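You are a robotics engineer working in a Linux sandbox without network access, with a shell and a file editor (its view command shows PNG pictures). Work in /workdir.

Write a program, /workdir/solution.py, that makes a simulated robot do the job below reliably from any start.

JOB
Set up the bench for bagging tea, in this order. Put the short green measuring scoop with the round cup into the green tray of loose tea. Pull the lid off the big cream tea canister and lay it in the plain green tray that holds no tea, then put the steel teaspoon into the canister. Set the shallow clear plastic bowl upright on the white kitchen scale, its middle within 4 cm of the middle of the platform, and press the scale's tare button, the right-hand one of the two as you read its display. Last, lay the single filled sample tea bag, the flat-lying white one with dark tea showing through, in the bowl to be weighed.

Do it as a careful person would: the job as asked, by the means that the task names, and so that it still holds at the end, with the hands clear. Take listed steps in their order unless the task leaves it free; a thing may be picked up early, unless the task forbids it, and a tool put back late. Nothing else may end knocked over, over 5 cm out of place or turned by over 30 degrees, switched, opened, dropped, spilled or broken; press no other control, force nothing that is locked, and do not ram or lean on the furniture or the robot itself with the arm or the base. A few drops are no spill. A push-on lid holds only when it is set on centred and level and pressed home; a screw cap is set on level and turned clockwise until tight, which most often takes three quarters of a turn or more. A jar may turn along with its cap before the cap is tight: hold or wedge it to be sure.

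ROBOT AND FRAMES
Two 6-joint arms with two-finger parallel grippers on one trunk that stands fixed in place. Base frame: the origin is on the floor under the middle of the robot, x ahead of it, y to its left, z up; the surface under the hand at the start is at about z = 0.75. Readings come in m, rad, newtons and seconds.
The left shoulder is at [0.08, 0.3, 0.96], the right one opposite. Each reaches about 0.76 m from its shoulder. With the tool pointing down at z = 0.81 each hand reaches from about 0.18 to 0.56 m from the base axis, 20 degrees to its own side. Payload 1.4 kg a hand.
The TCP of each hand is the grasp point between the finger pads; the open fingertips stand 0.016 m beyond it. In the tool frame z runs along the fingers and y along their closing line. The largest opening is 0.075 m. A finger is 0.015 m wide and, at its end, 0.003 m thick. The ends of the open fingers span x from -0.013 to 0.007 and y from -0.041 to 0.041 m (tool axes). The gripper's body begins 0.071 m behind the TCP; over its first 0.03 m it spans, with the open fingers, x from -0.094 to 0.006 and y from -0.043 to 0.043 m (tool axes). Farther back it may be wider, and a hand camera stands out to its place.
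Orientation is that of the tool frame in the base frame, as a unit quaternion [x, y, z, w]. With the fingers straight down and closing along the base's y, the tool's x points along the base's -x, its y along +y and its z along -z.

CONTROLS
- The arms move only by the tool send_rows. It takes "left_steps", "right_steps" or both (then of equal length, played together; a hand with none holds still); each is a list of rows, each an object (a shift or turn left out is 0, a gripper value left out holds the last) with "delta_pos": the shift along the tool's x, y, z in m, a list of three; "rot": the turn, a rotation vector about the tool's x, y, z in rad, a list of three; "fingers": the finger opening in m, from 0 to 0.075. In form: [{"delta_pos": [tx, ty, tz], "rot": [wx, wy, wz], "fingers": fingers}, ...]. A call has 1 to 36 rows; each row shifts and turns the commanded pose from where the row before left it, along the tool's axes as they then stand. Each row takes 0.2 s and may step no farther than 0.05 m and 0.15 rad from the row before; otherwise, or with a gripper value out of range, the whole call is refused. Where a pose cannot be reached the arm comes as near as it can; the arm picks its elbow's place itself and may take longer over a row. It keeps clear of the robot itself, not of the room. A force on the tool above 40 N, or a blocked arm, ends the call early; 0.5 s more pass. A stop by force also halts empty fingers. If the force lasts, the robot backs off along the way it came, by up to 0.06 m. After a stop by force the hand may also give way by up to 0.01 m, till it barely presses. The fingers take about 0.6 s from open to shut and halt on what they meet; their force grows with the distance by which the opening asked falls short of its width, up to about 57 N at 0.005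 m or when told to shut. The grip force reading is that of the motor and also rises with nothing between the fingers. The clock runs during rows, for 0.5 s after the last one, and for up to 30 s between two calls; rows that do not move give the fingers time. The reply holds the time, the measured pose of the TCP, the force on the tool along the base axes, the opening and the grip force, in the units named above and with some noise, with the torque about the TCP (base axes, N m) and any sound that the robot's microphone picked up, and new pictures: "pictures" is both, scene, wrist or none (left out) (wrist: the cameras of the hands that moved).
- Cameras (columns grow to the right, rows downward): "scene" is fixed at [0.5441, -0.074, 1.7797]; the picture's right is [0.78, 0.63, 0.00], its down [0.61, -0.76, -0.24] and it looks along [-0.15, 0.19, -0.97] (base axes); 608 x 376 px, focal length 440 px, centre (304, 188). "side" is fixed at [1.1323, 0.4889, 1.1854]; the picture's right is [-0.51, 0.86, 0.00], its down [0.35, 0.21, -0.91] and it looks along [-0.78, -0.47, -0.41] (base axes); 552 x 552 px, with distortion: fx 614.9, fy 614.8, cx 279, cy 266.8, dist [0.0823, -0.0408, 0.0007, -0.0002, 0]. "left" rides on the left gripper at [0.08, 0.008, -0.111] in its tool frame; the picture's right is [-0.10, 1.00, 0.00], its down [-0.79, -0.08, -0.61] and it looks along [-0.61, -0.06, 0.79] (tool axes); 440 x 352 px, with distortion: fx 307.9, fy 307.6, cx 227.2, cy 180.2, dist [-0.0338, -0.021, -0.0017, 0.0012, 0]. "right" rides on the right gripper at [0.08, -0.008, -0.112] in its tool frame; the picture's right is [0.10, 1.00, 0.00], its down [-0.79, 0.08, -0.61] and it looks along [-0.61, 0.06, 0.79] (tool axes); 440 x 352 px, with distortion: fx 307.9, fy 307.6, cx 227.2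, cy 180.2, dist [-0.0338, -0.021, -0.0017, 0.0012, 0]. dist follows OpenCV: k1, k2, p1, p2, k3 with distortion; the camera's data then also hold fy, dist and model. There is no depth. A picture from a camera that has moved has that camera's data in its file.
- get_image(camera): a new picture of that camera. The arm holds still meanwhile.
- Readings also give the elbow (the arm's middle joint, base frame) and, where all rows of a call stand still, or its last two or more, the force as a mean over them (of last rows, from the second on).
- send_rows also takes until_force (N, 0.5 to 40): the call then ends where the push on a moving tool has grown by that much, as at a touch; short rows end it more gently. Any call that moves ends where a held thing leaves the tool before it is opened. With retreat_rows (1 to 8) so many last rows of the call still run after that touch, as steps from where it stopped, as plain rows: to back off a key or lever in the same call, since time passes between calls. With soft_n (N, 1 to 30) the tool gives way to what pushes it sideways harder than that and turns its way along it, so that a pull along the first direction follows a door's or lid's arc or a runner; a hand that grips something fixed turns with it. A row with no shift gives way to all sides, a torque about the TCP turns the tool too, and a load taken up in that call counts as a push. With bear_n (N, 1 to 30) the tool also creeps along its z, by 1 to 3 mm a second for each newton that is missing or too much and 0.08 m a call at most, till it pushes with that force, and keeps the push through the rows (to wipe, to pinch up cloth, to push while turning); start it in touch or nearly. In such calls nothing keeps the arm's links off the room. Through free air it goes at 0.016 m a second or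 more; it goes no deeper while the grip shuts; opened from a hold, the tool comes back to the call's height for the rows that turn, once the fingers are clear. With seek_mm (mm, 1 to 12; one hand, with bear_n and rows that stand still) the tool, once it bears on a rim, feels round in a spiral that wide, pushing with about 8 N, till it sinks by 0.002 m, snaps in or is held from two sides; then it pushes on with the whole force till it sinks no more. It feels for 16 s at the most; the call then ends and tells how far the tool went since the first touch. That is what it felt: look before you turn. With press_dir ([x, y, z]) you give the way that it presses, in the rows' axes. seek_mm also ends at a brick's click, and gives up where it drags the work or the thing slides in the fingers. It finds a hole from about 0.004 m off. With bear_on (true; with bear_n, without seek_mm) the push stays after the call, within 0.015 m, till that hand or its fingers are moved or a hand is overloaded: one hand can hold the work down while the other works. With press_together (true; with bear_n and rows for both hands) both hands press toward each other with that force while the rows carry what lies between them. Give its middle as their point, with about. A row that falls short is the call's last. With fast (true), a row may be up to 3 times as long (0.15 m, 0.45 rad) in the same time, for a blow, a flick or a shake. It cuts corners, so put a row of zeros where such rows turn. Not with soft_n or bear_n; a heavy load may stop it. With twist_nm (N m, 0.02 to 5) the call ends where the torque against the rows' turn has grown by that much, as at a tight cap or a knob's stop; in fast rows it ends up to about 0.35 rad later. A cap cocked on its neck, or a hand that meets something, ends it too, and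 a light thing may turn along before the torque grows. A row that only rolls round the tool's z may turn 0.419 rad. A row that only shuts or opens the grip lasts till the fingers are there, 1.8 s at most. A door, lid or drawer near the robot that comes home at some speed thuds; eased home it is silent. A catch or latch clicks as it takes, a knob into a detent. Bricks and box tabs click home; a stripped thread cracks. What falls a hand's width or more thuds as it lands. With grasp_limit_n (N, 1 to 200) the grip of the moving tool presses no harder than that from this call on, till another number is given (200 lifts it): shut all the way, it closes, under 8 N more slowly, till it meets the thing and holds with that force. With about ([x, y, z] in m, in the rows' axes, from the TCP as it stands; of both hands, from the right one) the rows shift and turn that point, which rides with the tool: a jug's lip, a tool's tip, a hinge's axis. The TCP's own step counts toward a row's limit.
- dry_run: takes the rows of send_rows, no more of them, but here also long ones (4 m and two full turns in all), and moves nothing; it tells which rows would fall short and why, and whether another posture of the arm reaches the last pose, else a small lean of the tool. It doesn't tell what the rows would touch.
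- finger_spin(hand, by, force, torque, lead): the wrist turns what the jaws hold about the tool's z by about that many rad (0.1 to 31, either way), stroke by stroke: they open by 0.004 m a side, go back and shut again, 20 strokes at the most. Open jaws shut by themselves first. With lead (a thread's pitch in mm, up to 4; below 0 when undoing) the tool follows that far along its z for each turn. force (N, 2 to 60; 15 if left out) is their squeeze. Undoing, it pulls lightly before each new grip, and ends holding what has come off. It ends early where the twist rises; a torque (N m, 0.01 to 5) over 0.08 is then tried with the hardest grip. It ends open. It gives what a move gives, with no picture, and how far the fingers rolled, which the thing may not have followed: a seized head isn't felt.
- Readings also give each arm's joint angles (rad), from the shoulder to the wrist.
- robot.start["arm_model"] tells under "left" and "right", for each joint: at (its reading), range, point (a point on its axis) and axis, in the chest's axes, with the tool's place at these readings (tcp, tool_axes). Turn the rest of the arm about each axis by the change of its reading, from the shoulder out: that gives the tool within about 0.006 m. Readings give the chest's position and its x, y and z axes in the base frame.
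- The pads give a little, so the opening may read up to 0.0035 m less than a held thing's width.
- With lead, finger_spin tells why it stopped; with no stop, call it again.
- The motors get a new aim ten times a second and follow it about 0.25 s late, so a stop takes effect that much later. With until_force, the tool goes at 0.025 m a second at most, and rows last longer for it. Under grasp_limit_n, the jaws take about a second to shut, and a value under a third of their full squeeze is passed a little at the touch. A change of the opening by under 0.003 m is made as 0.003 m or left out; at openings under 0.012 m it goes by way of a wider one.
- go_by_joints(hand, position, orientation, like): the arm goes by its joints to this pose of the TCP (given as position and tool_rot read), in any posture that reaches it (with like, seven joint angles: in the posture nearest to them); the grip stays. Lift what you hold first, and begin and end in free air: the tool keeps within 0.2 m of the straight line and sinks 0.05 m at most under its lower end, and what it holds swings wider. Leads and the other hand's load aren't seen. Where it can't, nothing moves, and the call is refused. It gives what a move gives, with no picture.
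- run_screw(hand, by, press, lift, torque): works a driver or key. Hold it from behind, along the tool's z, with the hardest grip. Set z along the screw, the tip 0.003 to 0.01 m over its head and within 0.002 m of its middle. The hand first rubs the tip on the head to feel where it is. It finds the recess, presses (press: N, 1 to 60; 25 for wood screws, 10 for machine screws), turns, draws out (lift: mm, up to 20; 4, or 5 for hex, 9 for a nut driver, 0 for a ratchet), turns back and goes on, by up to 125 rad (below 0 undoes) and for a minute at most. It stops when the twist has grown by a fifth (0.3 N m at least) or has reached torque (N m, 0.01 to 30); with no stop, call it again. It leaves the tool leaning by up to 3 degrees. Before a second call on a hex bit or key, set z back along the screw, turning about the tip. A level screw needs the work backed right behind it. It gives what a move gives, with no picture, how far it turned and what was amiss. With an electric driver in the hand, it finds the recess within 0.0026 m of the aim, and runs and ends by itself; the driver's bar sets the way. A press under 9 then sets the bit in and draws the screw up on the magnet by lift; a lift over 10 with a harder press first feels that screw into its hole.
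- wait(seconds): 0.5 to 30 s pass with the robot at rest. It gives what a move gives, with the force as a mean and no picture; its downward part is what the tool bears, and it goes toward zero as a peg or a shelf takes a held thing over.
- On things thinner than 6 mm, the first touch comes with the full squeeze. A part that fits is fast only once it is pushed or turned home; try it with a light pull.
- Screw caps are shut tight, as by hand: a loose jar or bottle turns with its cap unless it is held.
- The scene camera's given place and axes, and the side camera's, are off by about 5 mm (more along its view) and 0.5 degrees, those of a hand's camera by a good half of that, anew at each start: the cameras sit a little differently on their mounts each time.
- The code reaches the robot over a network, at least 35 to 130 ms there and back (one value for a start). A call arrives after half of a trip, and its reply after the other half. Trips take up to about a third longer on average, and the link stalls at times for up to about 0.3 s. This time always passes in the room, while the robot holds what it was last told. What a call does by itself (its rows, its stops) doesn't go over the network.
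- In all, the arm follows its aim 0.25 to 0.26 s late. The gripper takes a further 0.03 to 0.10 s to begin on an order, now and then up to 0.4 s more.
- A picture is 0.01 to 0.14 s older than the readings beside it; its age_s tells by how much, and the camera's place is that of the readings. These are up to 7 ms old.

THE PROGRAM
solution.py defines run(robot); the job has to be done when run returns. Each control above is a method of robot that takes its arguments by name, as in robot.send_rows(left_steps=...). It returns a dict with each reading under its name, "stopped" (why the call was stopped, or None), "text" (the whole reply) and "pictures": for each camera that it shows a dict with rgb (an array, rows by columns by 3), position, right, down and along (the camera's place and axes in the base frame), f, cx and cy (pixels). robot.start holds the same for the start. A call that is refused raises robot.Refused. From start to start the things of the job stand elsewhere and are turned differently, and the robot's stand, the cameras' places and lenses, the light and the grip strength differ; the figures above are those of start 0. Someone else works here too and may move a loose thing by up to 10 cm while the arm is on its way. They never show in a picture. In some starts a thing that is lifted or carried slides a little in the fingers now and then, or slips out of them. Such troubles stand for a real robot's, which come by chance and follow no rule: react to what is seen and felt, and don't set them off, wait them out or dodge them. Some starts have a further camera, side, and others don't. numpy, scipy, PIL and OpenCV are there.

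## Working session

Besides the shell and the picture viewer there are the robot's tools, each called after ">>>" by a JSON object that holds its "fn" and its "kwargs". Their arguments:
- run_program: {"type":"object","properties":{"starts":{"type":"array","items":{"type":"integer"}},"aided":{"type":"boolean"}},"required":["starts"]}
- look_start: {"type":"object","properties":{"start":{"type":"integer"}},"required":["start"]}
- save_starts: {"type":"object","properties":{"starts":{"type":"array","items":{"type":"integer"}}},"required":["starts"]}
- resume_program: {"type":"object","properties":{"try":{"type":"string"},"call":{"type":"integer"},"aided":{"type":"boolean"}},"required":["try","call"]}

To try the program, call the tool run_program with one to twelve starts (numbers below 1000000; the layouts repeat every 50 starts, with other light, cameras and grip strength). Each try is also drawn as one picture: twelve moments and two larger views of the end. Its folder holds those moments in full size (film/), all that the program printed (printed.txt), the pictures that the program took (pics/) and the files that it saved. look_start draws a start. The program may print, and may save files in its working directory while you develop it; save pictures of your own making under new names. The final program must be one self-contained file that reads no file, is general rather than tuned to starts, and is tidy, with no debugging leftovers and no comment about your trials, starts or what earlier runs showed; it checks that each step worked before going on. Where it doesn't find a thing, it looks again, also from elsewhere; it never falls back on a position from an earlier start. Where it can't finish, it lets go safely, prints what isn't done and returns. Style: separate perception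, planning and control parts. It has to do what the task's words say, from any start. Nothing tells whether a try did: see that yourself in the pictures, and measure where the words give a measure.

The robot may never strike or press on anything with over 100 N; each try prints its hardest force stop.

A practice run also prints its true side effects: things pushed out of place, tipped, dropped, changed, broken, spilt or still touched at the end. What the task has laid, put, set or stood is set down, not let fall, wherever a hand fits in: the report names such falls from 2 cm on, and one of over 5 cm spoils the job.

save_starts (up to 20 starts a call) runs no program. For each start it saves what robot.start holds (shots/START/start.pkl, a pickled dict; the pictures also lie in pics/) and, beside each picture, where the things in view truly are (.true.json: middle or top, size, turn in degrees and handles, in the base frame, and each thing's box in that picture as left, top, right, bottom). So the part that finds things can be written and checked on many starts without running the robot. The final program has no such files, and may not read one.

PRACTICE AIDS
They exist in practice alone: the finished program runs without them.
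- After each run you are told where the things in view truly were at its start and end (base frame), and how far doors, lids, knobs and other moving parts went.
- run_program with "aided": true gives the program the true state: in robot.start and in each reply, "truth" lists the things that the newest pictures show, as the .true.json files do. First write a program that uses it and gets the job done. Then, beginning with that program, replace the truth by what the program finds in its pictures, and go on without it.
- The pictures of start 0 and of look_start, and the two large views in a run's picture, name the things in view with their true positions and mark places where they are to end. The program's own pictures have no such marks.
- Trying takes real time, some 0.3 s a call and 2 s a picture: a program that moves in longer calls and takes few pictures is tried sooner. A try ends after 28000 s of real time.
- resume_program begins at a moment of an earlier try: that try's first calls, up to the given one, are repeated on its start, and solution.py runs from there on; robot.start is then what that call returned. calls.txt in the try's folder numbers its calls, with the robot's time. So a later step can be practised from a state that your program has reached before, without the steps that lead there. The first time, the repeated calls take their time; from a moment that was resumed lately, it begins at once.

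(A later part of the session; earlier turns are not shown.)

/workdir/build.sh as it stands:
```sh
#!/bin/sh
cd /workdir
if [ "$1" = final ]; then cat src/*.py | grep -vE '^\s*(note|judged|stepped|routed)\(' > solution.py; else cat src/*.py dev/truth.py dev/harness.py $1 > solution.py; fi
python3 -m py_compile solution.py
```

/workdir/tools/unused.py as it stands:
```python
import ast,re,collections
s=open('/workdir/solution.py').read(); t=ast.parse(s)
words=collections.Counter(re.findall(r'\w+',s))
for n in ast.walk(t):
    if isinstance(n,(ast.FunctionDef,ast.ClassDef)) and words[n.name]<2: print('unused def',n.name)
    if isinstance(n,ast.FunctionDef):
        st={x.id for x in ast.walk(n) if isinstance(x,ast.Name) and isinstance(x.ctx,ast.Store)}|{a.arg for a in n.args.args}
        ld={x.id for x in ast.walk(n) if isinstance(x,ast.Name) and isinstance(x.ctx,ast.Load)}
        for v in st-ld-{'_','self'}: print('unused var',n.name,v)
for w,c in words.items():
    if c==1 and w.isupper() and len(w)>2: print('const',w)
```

View /workdir/runs/037_start104/film.png

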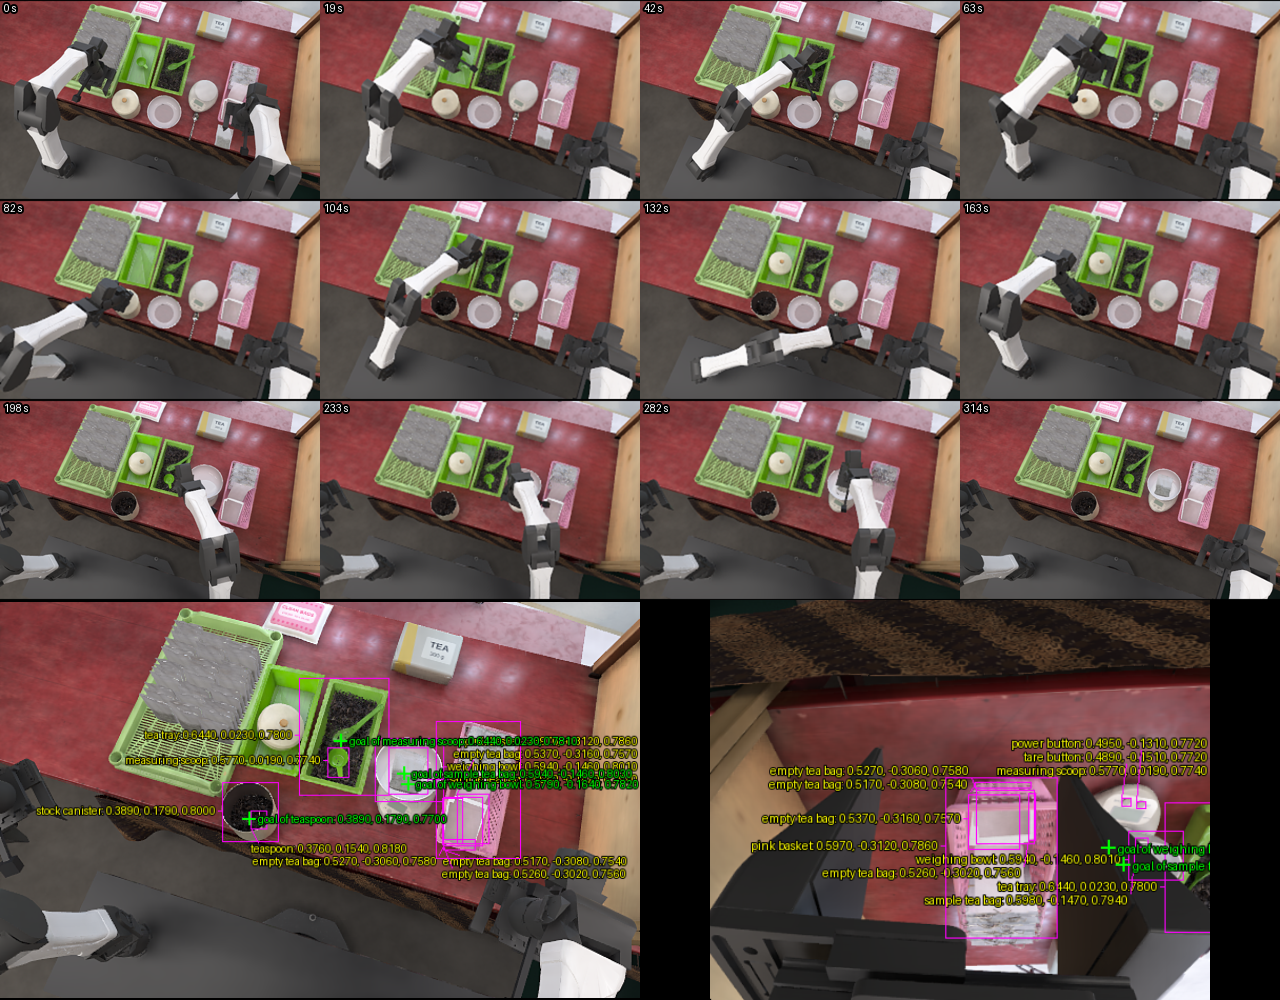

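```bash
cd /workdir && sed -n 1,60p runs/037_start104/out.txt | cut -c1-220; cat runs/037_start104/printed.txt; grep -c . runs/037_start104/calls.txt; sed -n 40,52p runs/037_start104/calls.txt | cut -c1-250
```

```text
[5|6s]    see#0 S tea tray q0.88 [660  13 750] yaw1
[5|6s]    see#0 S plain tray q0.91 [650 179 748] yaw3
[5|6s]    see#0 S scoop q0.84 [650 180 754] yaw-124
[5|6s]    see#0 S canister q0.87 [406 170 749] yaw-0
[5|6s]    see#0 S spoon q0.96 [ 404 -156  750] yaw-1
[5|6s]    see#0 S bowl q1.00 [427  -6 752] yaw-0
[5|6s]    see#0 S scale q0.89 [ 587 -171  751] yaw-15
[5|6s]    see#0 S basket q0.97 [ 601 -317  755] yaw178
[5|6s]    see#0 S bag q1.00 [ 396 -306  751] yaw-0
[8|15s]    see#2 l tea tray q1.03 [653  14 753] yaw2 tw [ 3.7  3.5 -0.3]
[10|20s]    see#3 l scoop q0.92 [645 190 757] yaw-122 tw [-0.1  0.  -0.5]
[10|20s] hold scoop left [619 189 782] pit17 lat23 roll93 rm0.47
[15|25s]    conf#4 l scoop q0.94 [644 185 763] yaw-121 tw [ 0.   0.4 -0.4]
[23|32s]     steps z/press/f 16/0/2 13/0/1 9/0/2 5/0/2
[23|32s]   at scoop err [ 0 -1  1] deg [-0.  -0.1  0.1] lead [-2  0 -9] f [ 0.4 -0.3  1.7] open 24.1 0.0 
[24|34s]   shut scoop err [ 0 -1 -1] deg [-0.2 -0.3  0.2] lead [-3  0 -8] f [-0.8  0.3  1.8] open 5.2 16.6 
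[27|38s]   lifted scoop err [0 0 0] deg [0. 0. 0.] lead [ 3 -1 12] f [-1.   0.2 -2.4] open 5.2 16.8 
[27|38s] release scoop left [571  26 797] pit23 lat17 roll75 rm0.59
[31|41s]   over scoop err [ 1  0 64] deg [ 0.1 -0.2  0.3] lead [-1  0 -4] f [ 3.2 -2.   2. ] open 5.2 15.9 
[46|53s]     steps z/press/f 21/0/2 14/-2/2 10/-2/1 5/-3/2 3/-1/2 0/0/2 0/2/2 -1/5/2 -2/8/3
[46|53s]   down scoop err [ 2 -2 -1] deg [-1.8 -2.9  0. ] lead [-14   8 -15] f [ 5.  -2.4  1.1] open 5.2 16.5 
[47|54s] SHORT left hand out of reach, approached as far as the arm can: row 1 (row 1: the arm can't take that pose from this posture; short by 0.0 m and 0.07 rad)
[51|59s]   left scoop err [-1  1 54] deg [-2. -3. -0.] lead [ 17 -10  25] f [ 6.7 -4.  -1.8] open 24.1 0.1 
[55|64s]    see#7 l tea tray q0.91 [637  18 754] yaw2 tw [0.2 0.6 0.5]
[55|64s]    JUDGE scoop 0.985 [-56   0  18]
[57|67s]    like#8 tea tray 0.57
[57|67s]    see#8 S tea tray q0.75 [652  16 749] yaw1
[57|67s]    like#8 plain tray 0.82
[57|67s]    see#8 S plain tray q0.86 [650 179 748] yaw3
[59|72s]    see#9 l canister q1.02 [398 169 750] yaw0 tw [-0.  -0.   0.1]
[59|72s] hold canister left [391 171 880] pit40 lat-0 roll-0 rm0.59
[63|76s]    conf#10 l canister q0.72 [397 168 763] yaw0 tw [ 0.  0. -0.]
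[70|82s]     steps z/press/f 17/0/3 13/0/2 8/0/2 5/0/2 1/0/3
[70|82s]   at canister err [0 0 0] deg [-0.3  0.3  0.1] lead [15 -8 10] f [0.6 0.9 2.2] open 45.9 0.1 
[71|83s]   shut canister err [0 0 0] deg [-0.3  0.2  0.1] lead [15 -8 10] f [ 1.1 -0.2  3.6] open 20.0 54.0 
[73|85s] SOUND heard: pop
[75|87s]   lifted canister err [0 0 0] deg [0. 0. 0.] lead [ 17 -10  18] f [ 3.9 -0.8  1. ] open 20.0 54.0 
[75|87s] release canister left [621 174 822] pit32 lat24 roll-15 rm0.64
[80|92s]   over canister err [-18   7  54] deg [-0.7  1.  -0.4] lead [18 -7 16] f [ 5.7 -2.6  1.3] open 20.0 54.1 
[90|101s]     steps z/press/f 12/0/0 11/3/2 11/6/2
[90|101s]   down canister err [  0 -10  12] deg [-0.2 -0.9 -0.8] lead [ 16 -10  16] f [-8.6  3.8 -0.4] open 20.0 54.0 
[94|105s]   left canister err [-5 -7 63] deg [-0.4 -0.6 -1. ] lead [ 17 -10  27] f [ 3.8 -1.4 -2.4] open 45.9 0.1 
[98|110s]    JUDGE lid 0.863 [ 0 -4 25]
[100|112s]    like#14 open canister -0.06
[100|112s]    see#14 S open canister q0.97 [398 174 747] yaw0
[102|119s]    see#15 l open canister q1.10 [388 173 751] yaw0 tw [-0.  -0.3  0.1]
[104|122s]    see#16 l spoon q0.99 [ 400 -168  752] yaw-0 tw [0.2 0.  0.1]
[104|122s] hold spoon left [ 367 -167  766] pit16 lat26 roll57 rm0.43
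[108|127s]    conf#17 l spoon q0.75 [ 396 -167  755] yaw3 tw [ 0.1  0.1 -0.2]
[119|136s]     steps z/press/f 18/0/2 12/-1/1 9/0/3 9/2/4 9/7/5 8/10/6 8/14/8
[119|136s]   at spoon err [ 1  0 10] deg [-0.2 -0.1 -0.2] lead [16 -7  5] f [ 0.5 -5.2  3. ] open 26.3 0.1 
[120|138s]   shut spoon err [ 1 -1  9] deg [-0.7 -0.4 -0.2] lead [15 -5  6] f [-1.2  1.3  2.9] open 6.3 43.5 
[123|141s]   lifted spoon err [0 0 0] deg [0. 0. 0.] lead [17 -8 13] f [-3.8  5.3 -0.9] open 6.3 43.8 
[123|141s] release spoon left [373 146 854] pit-14 lat-29 roll63 rm0.64
[126|146s]   over spoon err [-14   9  91] deg [ 0.9  0.7 -0.3] lead [14 -9 19] f [ 7.   0.  -0.2] open 6.3 44.1 
[140|157s]     steps z/press/f 15/0/2 12/0/1 8/0/2 4/0/2 0/0/2 -3/1/3 -3/4/5 -3/8/7
[140|157s]   down spoon err [ 0 -1 -3] deg [ 0.2 -0.6  0.1] lead [ 12 -10   9] f [1.6 0.7 3.5] open 6.3 44.5 
[144|162s]   left spoon err [-3  1 54] deg [ 0.5 -0.7  0.1] lead [17 -9 18] f [ 7.   1.6 -1. ] open 26.3 0.1 
[147|166s]    see#20 l open canister q1.16 [388 173 752] yaw0 tw [ 0.  -0.3  0. ]
[147|166s]    JUDGE spoon 1.000 1.2486385
The bench is set up.
272
40 48.4 s send_rows
41 49.1 s send_rows
42 49.9 s send_rows
43 50.6 s send_rows
44 51.4 s send_rows
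45 52.2 s send_rows
46 52.9 s send_rows
47 54.4 s send_rows
48 55.1 s send_rows
49 56.3 s send_rows
50 58.0 s send_rows
51 58.7 s send_rows
52 59.8 s send_rows
```

```bash
cd /workdir && cat src/20_vision.py
```

```text
# =====================================================================================
# Perception
# =====================================================================================

def ramp(values, zero, one):
    return np.clip((values - zero) / (one - zero), 0, 1)


def band(values, zero, one, last_one, last_zero):
    return ramp(values, zero, one) * ramp(values, last_zero, last_one)


def blurred(image, sigma):
    return cv2.GaussianBlur(image, (0, 0), sigma)


def colour_cues(rgb):
    """Channels in which outlines show as steps, and soft classes (0 to 1) of the bench's colours."""
    red, green, blue = cv2.split(blurred(rgb.astype(np.float32), 0.7))
    low, high = np.minimum(np.minimum(red, green), blue), np.maximum(np.maximum(red, green), blue)
    reddish, bluish = np.log((red + 8) / (green + 8)), np.log((blue + 8) / (green + 8))
    below_surroundings = cv2.morphologyEx(np.minimum(reddish, 0.8), cv2.MORPH_CLOSE, np.ones((31, 31))) - reddish
    return {
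        'whiteness': low, 'brightness': high, 'redness': 80 * reddish, 'greenness': green - (red + blue) / 2,
        'pale': ramp(low, 70, 115) * ramp(np.abs(reddish), 0.22, 0.12) * ramp(bluish, -0.30, -0.18),
        'green': ramp(-reddish - bluish, 0.40, 0.75) * ramp(reddish, -0.05, -0.15),
        'red': ramp(reddish, 0.10, 0.38) * ramp(below_surroundings, 0.30, 0.12),
        'pink': band(reddish, 0.12, 0.22, 0.45, 0.60) * ramp(bluish, 0.02, 0.08) * ramp(low, 60, 90),
        'wood': band(reddish, 0.05, 0.14, 0.38, 0.50) * ramp(bluish, -0.13, -0.24) * ramp(high, 60, 100),
        'dark': ramp(high, 90, 55),
    }


def sample(image, pixels):
    pixels = pixels.astype(np.float32)
    return cv2.remap(image, pixels[..., 0], pixels[..., 1], cv2.INTER_LINEAR)


class View:
    """A picture freed of distortion, its camera's pose, and which of its pixels are clear.

    The camera may truly be turned about the pivot, by a twist of the given covariance.
    """

    def __init__(self, picture):
        self.focal = np.array([picture['f'], picture.get('fy', picture['f'])])
        self.centre = np.array([picture['cx'], picture['cy']])
        lens = np.array([[self.focal[0], 0, self.centre[0]], [0, self.focal[1], self.centre[1]], [0, 0, 1]])
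        distortion = np.array(picture.get('dist', np.zeros(5)), float)
        self.rgb = cv2.undistort(picture['rgb'], lens, distortion)
        self.cues = colour_cues(self.rgb)
        whole = cv2.undistort(np.ones(self.rgb.shape[:2], np.float32), lens, distortion)
        self.clear = cv2.erode((whole > 0.99).astype(np.float32), np.ones((3, 3)))
        self.position = np.array(picture['position'])
        self.axes = Rotation.from_matrix(np.transpose([picture[key] for key in ('right', 'down', 'along')])).as_matrix()
        self.pivot, self.twist_covariance = self.position, np.eye(3) * 1e-8

    def without(self, points):
        view = copy.copy(self)
        view.clear = self.clear.copy()
        view.hide(points)
        return view

    def twisted(self, twist):
        view = copy.copy(self)
        view.position = self.pivot + rotation(twist) @ (self.position - self.pivot)
        view.axes = rotation(twist) @ self.axes
        return view

    def depth(self, points):
        return (points - self.position) @ self.axes[:, 2]

    def project(self, points):
        local = (points - self.position) @ self.axes
        return local[..., :2] / np.maximum(local[..., 2:], 1e-3) * self.focal + self.centre

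    def hide(self, points, margin=0.0):
        """Marks the pixels of the convex solid through these points, grown by the margin, as not clear."""
        points = (points[:, None] + margin * ring(1.0, count=8) @ self.axes.T).reshape(-1, 3)
        points = points[self.depth(points) > 0.02]
        if len(points) > 2:
            cv2.fillConvexPoly(self.clear, cv2.convexHull(np.round(self.project(points)).astype(np.int32)), 0.0)


# ----- What the things look like -----------------------------------------------------

@dataclass
class Patch:
    """Level points of a thing that show one colour class, or with expected=False don't."""
    cue: str
    points: np.ndarray
    expected: bool = True


@dataclass
class Outline:
    """A closed line on a thing, or the silhouette of the convex solid through the points."""
    cue: str
    points: np.ndarray
    sign: int = 1          # 1: the cue is higher inside, -1: lower inside, 0: either
    solid: bool = False


@dataclass
class Looks:
    patches: list          # to find the thing by
    outlines: list         # to measure it by
    sure: float            # the least quality of a sighting that is believed
    period: float = 2 * np.pi     # the turn after which its patches are the same; 0: round
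    wobble: float = 1e-4          # how far it may be tilted
    top: float = 0.0              # the height of the point about which that is measured


def egg(z, grow=0.0, count=64):
    """The outline of the scale's body, round the middle of its platform."""
    x, y, _ = ring(1.0, count=count).T
    return np.c_[(0.088 + grow) * x - 0.023, (0.0674 + grow + 0.006 * x) * y, np.full(count, z)]


def ball(radius, half_height, z):
    latitudes = np.linspace(-1.4, 1.4, 15)
    return np.concatenate([ring(radius * np.cos(angle), z + half_height * np.sin(angle), 32) for angle in latitudes])


def tray_looks(with_tea):
    patches = [Patch('green', frame(TRAY_HALF - 0.007, TRAY_HEIGHT, 0.02)),
               Patch('green', frame(TRAY_HALF + 0.005, TRAY_HEIGHT, 0.02), False),
               Patch('dark', frame((0.08, 0.02), 0.04, 0.03), with_tea)]
    return Looks(patches, [Outline('greenness', frame(TRAY_HALF + 0.001, TRAY_HEIGHT))], 0.50, np.pi)


def lid_looks(seat):
    patches = [Patch('wood', ring(0.005, seat + KNOB_HEIGHT, 6)),
               Patch('pale', np.r_[ring(0.032, seat + 0.02, 8), ring(0.05, seat + 0.02, 16)])]
    body = np.r_[ring(0.0602, seat, 96), ring(0.0602, seat + 0.017, 96), ring(0.056, seat + 0.021, 96)]
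    outlines = [Outline('whiteness', body, 1, True), Outline('whiteness', ball(0.0108, 0.008, seat + 0.039), -1, True)]
    return Looks(patches, outlines, 0.45, 0.0, 0.1, seat + KNOB_HEIGHT)


def open_canister_looks():
    patches = [Patch('dark', np.r_[ring(0.05, CAN_HEIGHT, 24), ring(0.03, CAN_HEIGHT, 8)]),
               Patch('edge', ring(CAN_RADIUS - 0.002, CAN_HEIGHT)), Patch('dark', ring(0.0585, CAN_HEIGHT, 24), False)]
    return Looks(patches, [Outline('brightness', ring(CAN_RADIUS - 0.0015, CAN_HEIGHT, 96), -1)], 0.60, 0.0)


def scoop_looks():
    handle = both_sides(path([(0.027, 0.0074, 0.0245), (0.046, 0.0055, 0.0245), (0.0486, 0.003, 0.0245),
                              (0.0486, 0.0, 0.0245)], 0.003))
    rim = ring(0.0256, SCOOP_HEIGHT)
    patches = [Patch('green', ring(0.019, SCOOP_HEIGHT, 12)), Patch('edge', rim), Patch('edge', handle)]
    return Looks(patches, [Outline('brightness', rim, 0), Outline('whiteness', handle, 0)], 0.66)


def scoop_on_tea_looks():
    """A bright green disc with tea round it, wider than the head of the long spoon that also lies there."""
    edge, inner = ring(0.021, 0.02, 16), ring(0.012, 0.02, 8)
    patches = [Patch('green', np.r_[edge, inner]), Patch('dark', np.r_[edge, inner], False), Patch('dark', edge, False),
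               Patch('dark', ring(0.035, 0.02, 24))]
    return Looks(patches, [], 0.82, 0.0)


def spoon_looks():
    handle = both_sides(path([(-0.069, 0.0, 0.0034), (-0.069, 0.002, 0.0034), (-0.065, 0.005, 0.0034),
                              (-0.02, 0.0035, 0.0087), (0.026, 0.0022, 0.0145)]))
    head = ring(1.0, count=24) * [0.0214, 0.0141, 0] + [0.048, 0, 0.0105]
    patches = [Patch('red', path([(-0.064, 0, 0.006), (0.02, 0, 0.006)], 0.006), False),
               Patch('red', both_sides(path([(-0.064, 0.011, 0.006), (0.02, 0.011, 0.006)], 0.012))),
               Patch('red', both_sides(path([(0.04, 0.007, 0.01), (0.058, 0.006, 0.01)], 0.006)), False),
               Patch('red', both_sides(path([(0.03, 0.02, 0.01), (0.06, 0.022, 0.01)], 0.01)))]
    return Looks(patches, [Outline('redness', handle, -1), Outline('redness', head, -1)], 0.65)


def bowl_looks():
    patches = [Patch('pale', np.r_[ring(0.073, BOWL_HEIGHT, 32), ring(0.04, BOWL_HEIGHT, 12)]),
               Patch('pale', ring(0.087, BOWL_HEIGHT, 32), False)]
    return Looks(patches, [Outline('whiteness', ring(0.0802, BOWL_HEIGHT, 96))], 0.60, 0.0)


def scale_looks(front_only):
    """The whole scale, or the front that still shows while the bowl stands on it."""
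    def shown(points):
        return points[points[:, 0] < -0.055] if front_only else points

    display = frame((0.0105, 0.0232), 0.025, 0.004, -0.0702)
    patches = [Patch('pale', shown(egg(0.016, -0.007, 48))), Patch('pale', shown(egg(0.016, 0.008, 48)), False),
               Patch('edge', display)]
    outlines = [Outline('whiteness', display, -1), Outline('whiteness', shown(np.r_[egg(0.011), egg(0.0173)]), 1, True)]
    outlines += [Outline('whiteness', ring(0.006, 0.0227, 16, (-0.09, y)), -1) for y in (-0.0105, 0.0105)]
    if not front_only:
        patches.append(Patch('edge', ring(0.0533, PLATFORM_HEIGHT, 32)))
        outlines.append(Outline('whiteness', ring(0.0533, PLATFORM_HEIGHT, 64)))
    return Looks(patches, outlines, 0.52)


def bag_looks():
    seam = path([(-0.043, 0.0352, 0.0095), (-0.025, 0.0344, 0.009), (0, 0.0366, 0.008), (0.042, 0.0376, 0.007)])
    outline = np.r_[seam, path([(0.0516, 0.033, 0.007), (0.0516, -0.012, 0.007)]), seam[::-1] * [1, -1, 1],
                    path([(-0.0494, -0.026, 0.0045), (-0.0494, 0.026, 0.0045)])]
    patches = [Patch('pale', np.r_[frame(BAG_HALF - 0.008, 0.008, 0.012), ring(0.012, 0.008, 4)]),
               Patch('pale', frame(BAG_HALF + 0.008, 0.008, 0.012), False),
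               Patch('red', both_sides(path([(-0.04, 0.046, 0.008), (0.045, 0.046, 0.008)], 0.012)))]
    return Looks(patches, [Outline('whiteness', outline)], 0.70, np.pi)


def basket_looks():
    patches = [Patch('pink', frame(BASKET_HALF - 0.005, BASKET_HEIGHT, 0.02)),
               Patch('pink', frame(BASKET_HALF + 0.008, BASKET_HEIGHT, 0.02), False),
               Patch('red', frame((0.08, 0.015), 0.05, 0.03), False)]
    return Looks(patches, [Outline('whiteness', frame(BASKET_HALF, BASKET_HEIGHT))], 0.42, np.pi)


LOOKS = {'tea tray': tray_looks(True), 'plain tray': tray_looks(False), 'scoop': scoop_looks(),
         'canister': lid_looks(LID_SEAT), 'open canister': open_canister_looks(), 'lid': lid_looks(0.0),
         'spoon': spoon_looks(), 'bowl': bowl_looks(), 'scale': scale_looks(False), 'scale front': scale_looks(True),
         'bag': bag_looks(), 'basket': basket_looks(), 'scoop on tea': scoop_on_tea_looks()}


# ----- Finding a thing ---------------------------------------------------------------

CELL = 0.002
EDGE_DIRECTIONS = 8


def outward_normals(loop):
    along = np.roll(loop, -1, 0) - np.roll(loop, 1, 0)
    normals = np.c_[along[:, 1], -along[:, 0]] / (np.linalg.norm(along, axis=1, keepdims=True) + 1e-9)
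    return normals * np.sign(cv2.contourArea(loop.astype(np.float32), oriented=True))


def gradient(image):
    """The slopes to the right and downward as the two parts of a complex number."""
    return cv2.Sobel(image, cv2.CV_32F, 1, 0) + 1j * cv2.Sobel(image, cv2.CV_32F, 0, 1)


def agreement_maps(view, patch, xs, ys, foot):
    """Seen from above at the patch's height: how well each cell agrees with the patch, from 0 to 1.

    An 'edge' patch has one map for each direction of its line. Hidden cells count half.
    """
    pixels = view.project(np.stack(np.broadcast_arrays(xs, ys[:, None], foot + patch.points[0, 2]), -1))
    if patch.cue == 'edge':
        shades = [sample(view.cues[cue], pixels) for cue in ('brightness', 'whiteness')]
        slopes = np.array([gradient(blurred(shade, 0.7)) for shade in shades])
        doubled = (slopes ** 2).sum(0) / ((np.abs(slopes) ** 2).sum(0) + 20 ** 2)
        angles = np.arange(EDGE_DIRECTIONS) * np.pi / EDGE_DIRECTIONS
        maps = [0.5 + 0.5 * (doubled * np.exp(-2j * angle)).real.astype(np.float32) for angle in angles]
    else:
        shown = sample(view.cues[patch.cue], pixels)
        maps = [shown if patch.expected else 1 - shown]
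    return 0.5 + (np.array(maps) - 0.5) * sample(view.clear, pixels)


def search(view, guess, span, yaws=None, pull=0.0):
    """Slides and turns a thing's patches within the span of the guess. Gives the best pose and its score, 0 to 1.

    The pull is the share of its score that a pose loses at the end of the span.
    """
    looks, foot = LOOKS[guess.kind], guess.place[2]
    size = max(np.linalg.norm(patch.points[:, :2], axis=1).max() for patch in looks.patches)
    border = int(size / CELL) + 2
    stride = 2 if size > 0.1 else 1
    columns, rows = 2 * (np.broadcast_to(span, 2) / CELL).astype(int) + 1
    xs, ys = (middle + CELL * (np.arange(-border, count + border) - count // 2)
              for middle, count in zip(guess.place, (columns, rows)))
    maps = [agreement_maps(view, patch, xs, ys, foot) for patch in looks.patches]
    nearness = 1 - pull * np.hypot(np.linspace(-1, 1, columns), np.linspace(-1, 1, rows)[:, None])[::stride, ::stride]
    best, best_score = None, -1.0
    if yaws is None:
        yaws = np.linspace(0, looks.period, int(looks.period * size / (2 * stride * CELL)) + 1, endpoint=False)
    for yaw in yaws:
        score = nearness
        for patch, layers in zip(looks.patches, maps):
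            points = (patch.points @ turn('z', yaw).T)[:, :2]
            chosen = np.round(bearing(outward_normals(points)) / np.pi * len(layers)).astype(int) % len(layers)
            total = np.zeros(nearness.shape, np.float32)
            for layer, (column, row) in zip(chosen, np.round(points / CELL).astype(int) + border):
                total += layers[layer, row:row + rows:stride, column:column + columns:stride]
            score = score * total / len(points)
        row, column = np.unravel_index(score.argmax(), score.shape)
        if score[row, column] > best_score:
            place = np.array([xs[border + column * stride], ys[border + row * stride], foot])
            best, best_score = replace(guess, place=place, yaw=yaw), score[row, column]
    return best, float(max(best_score, 0.0)) ** (1 / len(maps))


# ----- Measuring a thing -------------------------------------------------------------

def nearest_edges(view, outline, pixels, normals, reach):
    """For each point of an outline: how far off along its normal the best edge is, and how strong."""
    steps = np.arange(-reach - 1, reach + 1.01, 0.5)
    probes = pixels[:, None] + normals[:, None] * steps[:, None]
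    profiles = sample(view.cues[outline.cue], probes)
    clear = sample(view.clear, probes) > 0.99
    falls = (profiles[:, :-4] - profiles[:, 4:]) * (clear[:, :-4] & clear[:, 4:])
    falls = (falls * outline.sign if outline.sign else np.abs(falls)) * np.exp(-0.5 * (steps[2:-2] / reach) ** 2)
    return steps[2:-2][falls.argmax(1)], falls.max(1), clear[:, len(steps) // 2]


def fit(view, outlines, world_points, start, prior, covariance, play):
    """Changes a state, from start on, until the outlines lie on edges of the picture.

    world_points(points, state) places the outlines; play is how far off they may be at the start.
    Gives the state, its covariance, the share of the outlines in clear view, and the share of
    that which lies on an edge.
    """
    state, information = np.array(start, float), np.linalg.inv(covariance)
    pixels_per_metre = view.focal[0] / max(view.depth(world_points(outlines[0].points, state)).mean(), 0.1)
    finest = max(2.0, 0.0012 * pixels_per_metre)
    for reach in np.r_[np.geomspace(max(play * pixels_per_metre, 4.0), finest, 5), finest]:
        parts = []
        for outline in outlines:
            points = outline.points
            pixels = view.project(world_points(points, state))
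            if outline.solid:
                hull = cv2.convexHull(pixels.astype(np.float32), returnPoints=False).ravel()
                points, pixels = points[hull], pixels[hull]
            normals = outward_normals(pixels)
            nudged = [view.project(world_points(points, state + 1e-5 * unit)) for unit in np.eye(len(state))]
            slopes = (((nudged - pixels) * normals).sum(-1) / 1e-5).T
            parts.append((slopes, *nearest_edges(view, outline, pixels, normals, reach)))
        slopes, offsets, strengths, seen = map(np.concatenate, zip(*parts))
        trust = 0.2 * ramp(strengths, 2, 16) * seen
        step = np.zeros(len(state))
        for _ in range(8):
            misfit = offsets - slopes @ step
            weights = trust / (1 + (2 * misfit / reach) ** 2) ** 2
            normal = slopes.T @ (slopes * weights[:, None]) + information
            step = np.linalg.solve(normal, slopes.T @ (weights * offsets) - information @ (state - prior))
        state += step
    on_edge = seen & (np.abs(misfit) < 0.65 * finest) & (strengths > 4)
    return state, np.linalg.inv(normal), seen.mean(), on_edge.sum() / max(seen.sum(), 1)


@dataclass
class Sighting:
    thing: Thing
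    quality: float
    twist: np.ndarray
    twist_covariance: np.ndarray


def mean_cue(view, cue, points):
    """The mean of a cue over those of the points that are in clear view."""
    pixels = view.project(points)[None]
    clear = sample(view.clear, pixels)
    return float((sample(view.cues[cue], pixels) * clear).sum() / max(clear.sum(), 1.0))


def measure(view, found, twist, expected=None):
    """Fits a thing's pose and the camera's twist together; an expected pose helps to tell them apart.

    Gives the sighting, its quality being the share of the visible outlines that lie on edges, and the share visible.
    """
    looks = LOOKS[found.kind]
    prior = np.r_[found.place[:2], found.level, found.yaw, np.zeros(5)]
    spread = np.array([0.03, 0.03, 0.005, 0.2, looks.wobble, looks.wobble])
    if expected:
        prior[:2], spread[:2] = expected.place[:2], 0.012
        swing = wrap(2 * (expected.yaw - found.yaw)) / 2
        if abs(swing) < 0.12:
            prior[3], spread[3] = found.yaw + swing, 0.03 + abs(swing)

    def world_points(points, state):
        tilted = looks.top * UP + (points - looks.top * UP) @ rotation([*state[4:6], 0])
        return view.pivot + (Thing(found.kind, state[:3], state[3]).point(tilted) - view.pivot) @ rotation(state[6:])

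    start = np.r_[found.place, found.yaw, 0, 0, twist]
    covariance = block_diag(np.diag(spread ** 2), view.twist_covariance)
    state, covariance, seen, support = fit(view, looks.outlines, world_points, start, prior, covariance, 0.006)
    return Sighting(replace(found, place=state[:3], yaw=wrap(state[3])), support, state[6:], covariance[6:, 6:]), seen


def sight_from(view, twist, guess, span, trusted):
    """Searches and measures with the camera taken as so twisted."""
    turned = view.twisted(twist)
    found, score = search(turned, guess, span)
    if found.kind == 'bag':     # its tea shows through at one end
        ends = [1 + mean_cue(turned, 'whiteness', found.point(ring(0.012, 0.01, 8, (x, 0)))) for x in (-0.03, 0.03)]
        found.yaw += np.pi * (ends[0] > ends[1])
        score *= ramp(min(ends) / max(ends), 0.96, 0.88)
    doubt = 2 * np.sqrt(np.trace(view.twist_covariance)) * np.linalg.norm(found.place - view.pivot)
    expected = trusted and level_distance(found.place, guess.place) < 0.02 + doubt
    sighting, seen = measure(view, found, twist, guess if expected else None)
    sighting.quality *= score * ramp(seen, 0.2, 0.4) * (1.2 if expected else 1.0)
    return sighting


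def sight(view, guess, span, trusted=False):
    """Looks for a thing within the span of the guess; a trusted guess helps to tell the camera's twist."""
    twists = [np.zeros(3)]
    if np.trace(view.twist_covariance) > np.radians(3) ** 2:
        twists = [np.radians([x, y, 0]) for x in (-3.5, 0, 3.5) for y in (-3.5, 0, 3.5)]
    best = max((sight_from(view, twist, guess, span, trusted) for twist in twists), key=lambda s: s.quality)
    return best if best.quality >= LOOKS[guess.kind].sure else None


def confirm(view, thing):
    """Measures a thing again, from a view that may show only a part of it, if it is still where it was."""
    found, score = search(view, thing, 0.016, thing.yaw + sweep(-4, 4, 4), pull=0.25)
    sighting, seen = measure(view, found, np.zeros(3), thing)
    sighting.quality *= ramp(score, 0.45, 0.6) * ramp(seen, 0.1, 0.25)
    return sighting if sighting.quality >= 0.6 else None


# ----- Whether a thing is in its place -----------------------------------------------

def likeness(before, now, thing):
    """How alike two views from a fixed camera are along a thing's outlines: 1 if same or hidden, 0 if unrelated."""
    strip = np.zeros(now.clear.shape, np.uint8)
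    for outline in LOOKS[thing.kind].outlines:
        pixels = np.round(now.project(thing.point(outline.points))).astype(np.int32)
        cv2.polylines(strip, [cv2.convexHull(pixels) if outline.solid else pixels], True, 1, 7)
    shown = (strip > 0) & (cv2.erode(np.minimum(before.clear, now.clear), np.ones((9, 9))) > 0.5)
    if shown.sum() < 0.12 * strip.sum() + 20:
        return 1.0
    logarithms = (np.log(view.rgb.astype(np.float32) + 12) for view in (before, now))
    old, new = ((blurred(image, 1) - blurred(image, 3))[shown].ravel() for image in logarithms)
    return old @ new / np.sqrt((old @ old) * (new @ new))


def disc(radius, z):
    return np.concatenate([ring(r, z, round(1500 * r)) for r in np.arange(0.005, radius + 1e-6, 0.005)])


def bare_tea(view, tray, spots):
    """For spots in the tray's frame: the share of their surroundings that shows nothing but tea."""
    return np.array([mean_cue(view, 'dark', tray.point(spot + disc(0.035, 0.01))) for spot in spots])


def scoop_in_tea(view, tray):
    scoop, score = search(view, Thing('scoop on tea', tray.place + TEA_DEPTH * UP), (0.11, 0.045))
    judged('scoop', score, tray.local(scoop.place))
    return score > LOOKS[scoop.kind].sure


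def lid_in_tray(view, tray):
    lid, score = search(view, Thing('lid', tray.place + 0.025 * UP), (0.13, 0.08))
    judged('lid', score, tray.local(lid.place))
    return score > 0.6 and (np.abs(tray.local(lid.place)[:2]) < (0.09, 0.028)).all()


def spoon_in_canister(view, canister):
    """The handle hides a short piece of the bright rim, or runs inward from the rim as a light streak."""
    rim = view.project(canister.point(ring(CAN_RADIUS - 0.0015, CAN_HEIGHT, 180)))
    _, strengths, seen = nearest_edges(view, LOOKS['open canister'].outlines[0], rim, outward_normals(rim), 2.5)
    shown = np.where(seen, strengths / np.median(strengths[seen]), 1.0)
    start, swing = grid(np.arange(len(rim)), sweep(-40, 40, 2))
    heading = bearing(rim.mean(0) - rim[start]) + swing
    pixels_per_metre = view.focal[0] / view.depth(canister.place + CAN_HEIGHT * UP)
    along, across = (pixels_per_metre * direction(angle)[:, None, :2] for angle in (heading, heading + np.pi / 2))
    lines = rim[start, None] + along * np.linspace(0.006, 0.04, 15)[:, None]
    middle, left, right = (sample(view.cues['whiteness'], lines + side * across) + 10 for side in (0, 0.006, -0.006))
    streaks = np.percentile(middle / np.maximum(left, right), 20, axis=1)
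    gap = np.maximum(shown, np.roll(shown, 1)).min() < 0.22 and (shown < 0.35).sum() < 15
    judged('spoon', gap, streaks.max())
    return gap or streaks.max() > 1.22


def bag_in_bowl(view, bowl):
    """The tea in the bag darkens a good part of the bowl's bottom."""
    pixels = view.project(bowl.point(disc(0.05, 0.012)))[None]
    brightness = sample(view.cues['brightness'], pixels)[sample(view.clear, pixels) > 0.99]
    judged('bag', np.percentile(brightness, 15) / np.percentile(brightness, 90), len(brightness))
    return len(brightness) > 100 and np.percentile(brightness, 15) < 0.82 * np.percentile(brightness, 90)


# ----- The cameras on the hands ------------------------------------------------------

# A finger's silhouette from its back round the tip to the edge of its inner face (y = 0), and its root.
FINGER = np.array([(8, 18.1, -42.7), (7, 6.9, -13.1), (6, 2.9, 14.8), (6, 0.5, 15.3), (-4, 0, 15), (-12, 0, 7.3),
                   (-26, 0, -12.7), (-38, 0, -31.7)]) / 1000
FINGER_ROOT = np.array([(8, 7, -13), (8, 27, -60), (8, 0, -60), (-62, 0, -60), (-26, 0, -13)]) / 1000
PALM = np.array([(x, y, z) for x, z in ((5, -61), (5, -85), (-94, -61)) for y in (-75, 75)]) / 1000


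class HandCamera:
    """Learns from each picture how the camera sits on its hand and how the wrist is off its reading."""

    def __init__(self, kinematics):
        self.kinematics = kinematics
        self.mount, self.mount_covariance = np.zeros(3), np.eye(3) * 0.003 ** 2
        self.wrist_axes, self.wrist_covariance = np.eye(3), np.eye(3) * np.radians(3) ** 2

    def view(self, picture, place, axes, opening):
        """The picture with the camera's true pose as far as it is known, from the hand's pose as read."""
        def both_fingers(points):
            return [(points + [0, opening / 2, 0]) * [1, side, 1] for side in (-1, 1)]

        def world_points(points, mount):
            return place + (points + mount) @ axes.T

        view = View(picture)
        if opening > 0.02:
            outlines = [Outline('brightness', points, -1) for points in both_fingers(path(FINGER, 0.0025))]
            covariance = self.mount_covariance + np.eye(3) * 0.0002 ** 2
            play = 0.001 + np.sqrt(np.trace(covariance))
            mount, covariance, _, support = fit(view, outlines, world_points, self.mount, self.mount, covariance, play)
            if support > 0.6:
                self.mount, self.mount_covariance = mount, covariance
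        for solid in (*both_fingers(FINGER[1:7]), *both_fingers(FINGER_ROOT), PALM):
            view.hide(world_points(solid, self.mount), 0.0015)
        self.wrist_axes = axes @ self.kinematics.roll(place, axes).T
        covariance = self.wrist_covariance + np.eye(3) * np.radians(0.4) ** 2
        view.position, view.pivot = view.position - axes @ self.mount, place
        view.twist_covariance = self.wrist_axes @ covariance @ self.wrist_axes.T
        return view.twisted(self.wrist_axes @ self.kinematics.wrist_error)

    def learn(self, sighting):
        """Takes over the twist found in the latest view."""
        self.kinematics.wrist_error += self.wrist_axes.T @ sighting.twist
        self.wrist_covariance = self.wrist_axes.T @ sighting.twist_covariance @ self.wrist_axes
```

```bash
cd /workdir && ./build.sh final && wc -l solution.py && awk 'length>120' solution.py | wc -l && grep -nE "truth|open\(|note\(|judged|stepped|routed|pickle|TODO|start [0-9]|trial" solution.py; python3 tools/unused.py 2>&1 | tail; python3 -m pyflakes solution.py 2>&1 | head; cp solution.py dev/final_038.py
```

```text
1769 solution.py
0
unused var spoon_grasps _heading
unused var bag_grasps _heading
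unused def __missing__
const TCP
const MORPH_CLOSE
const INTER_LINEAR
python3.13: No module named pyflakes
```

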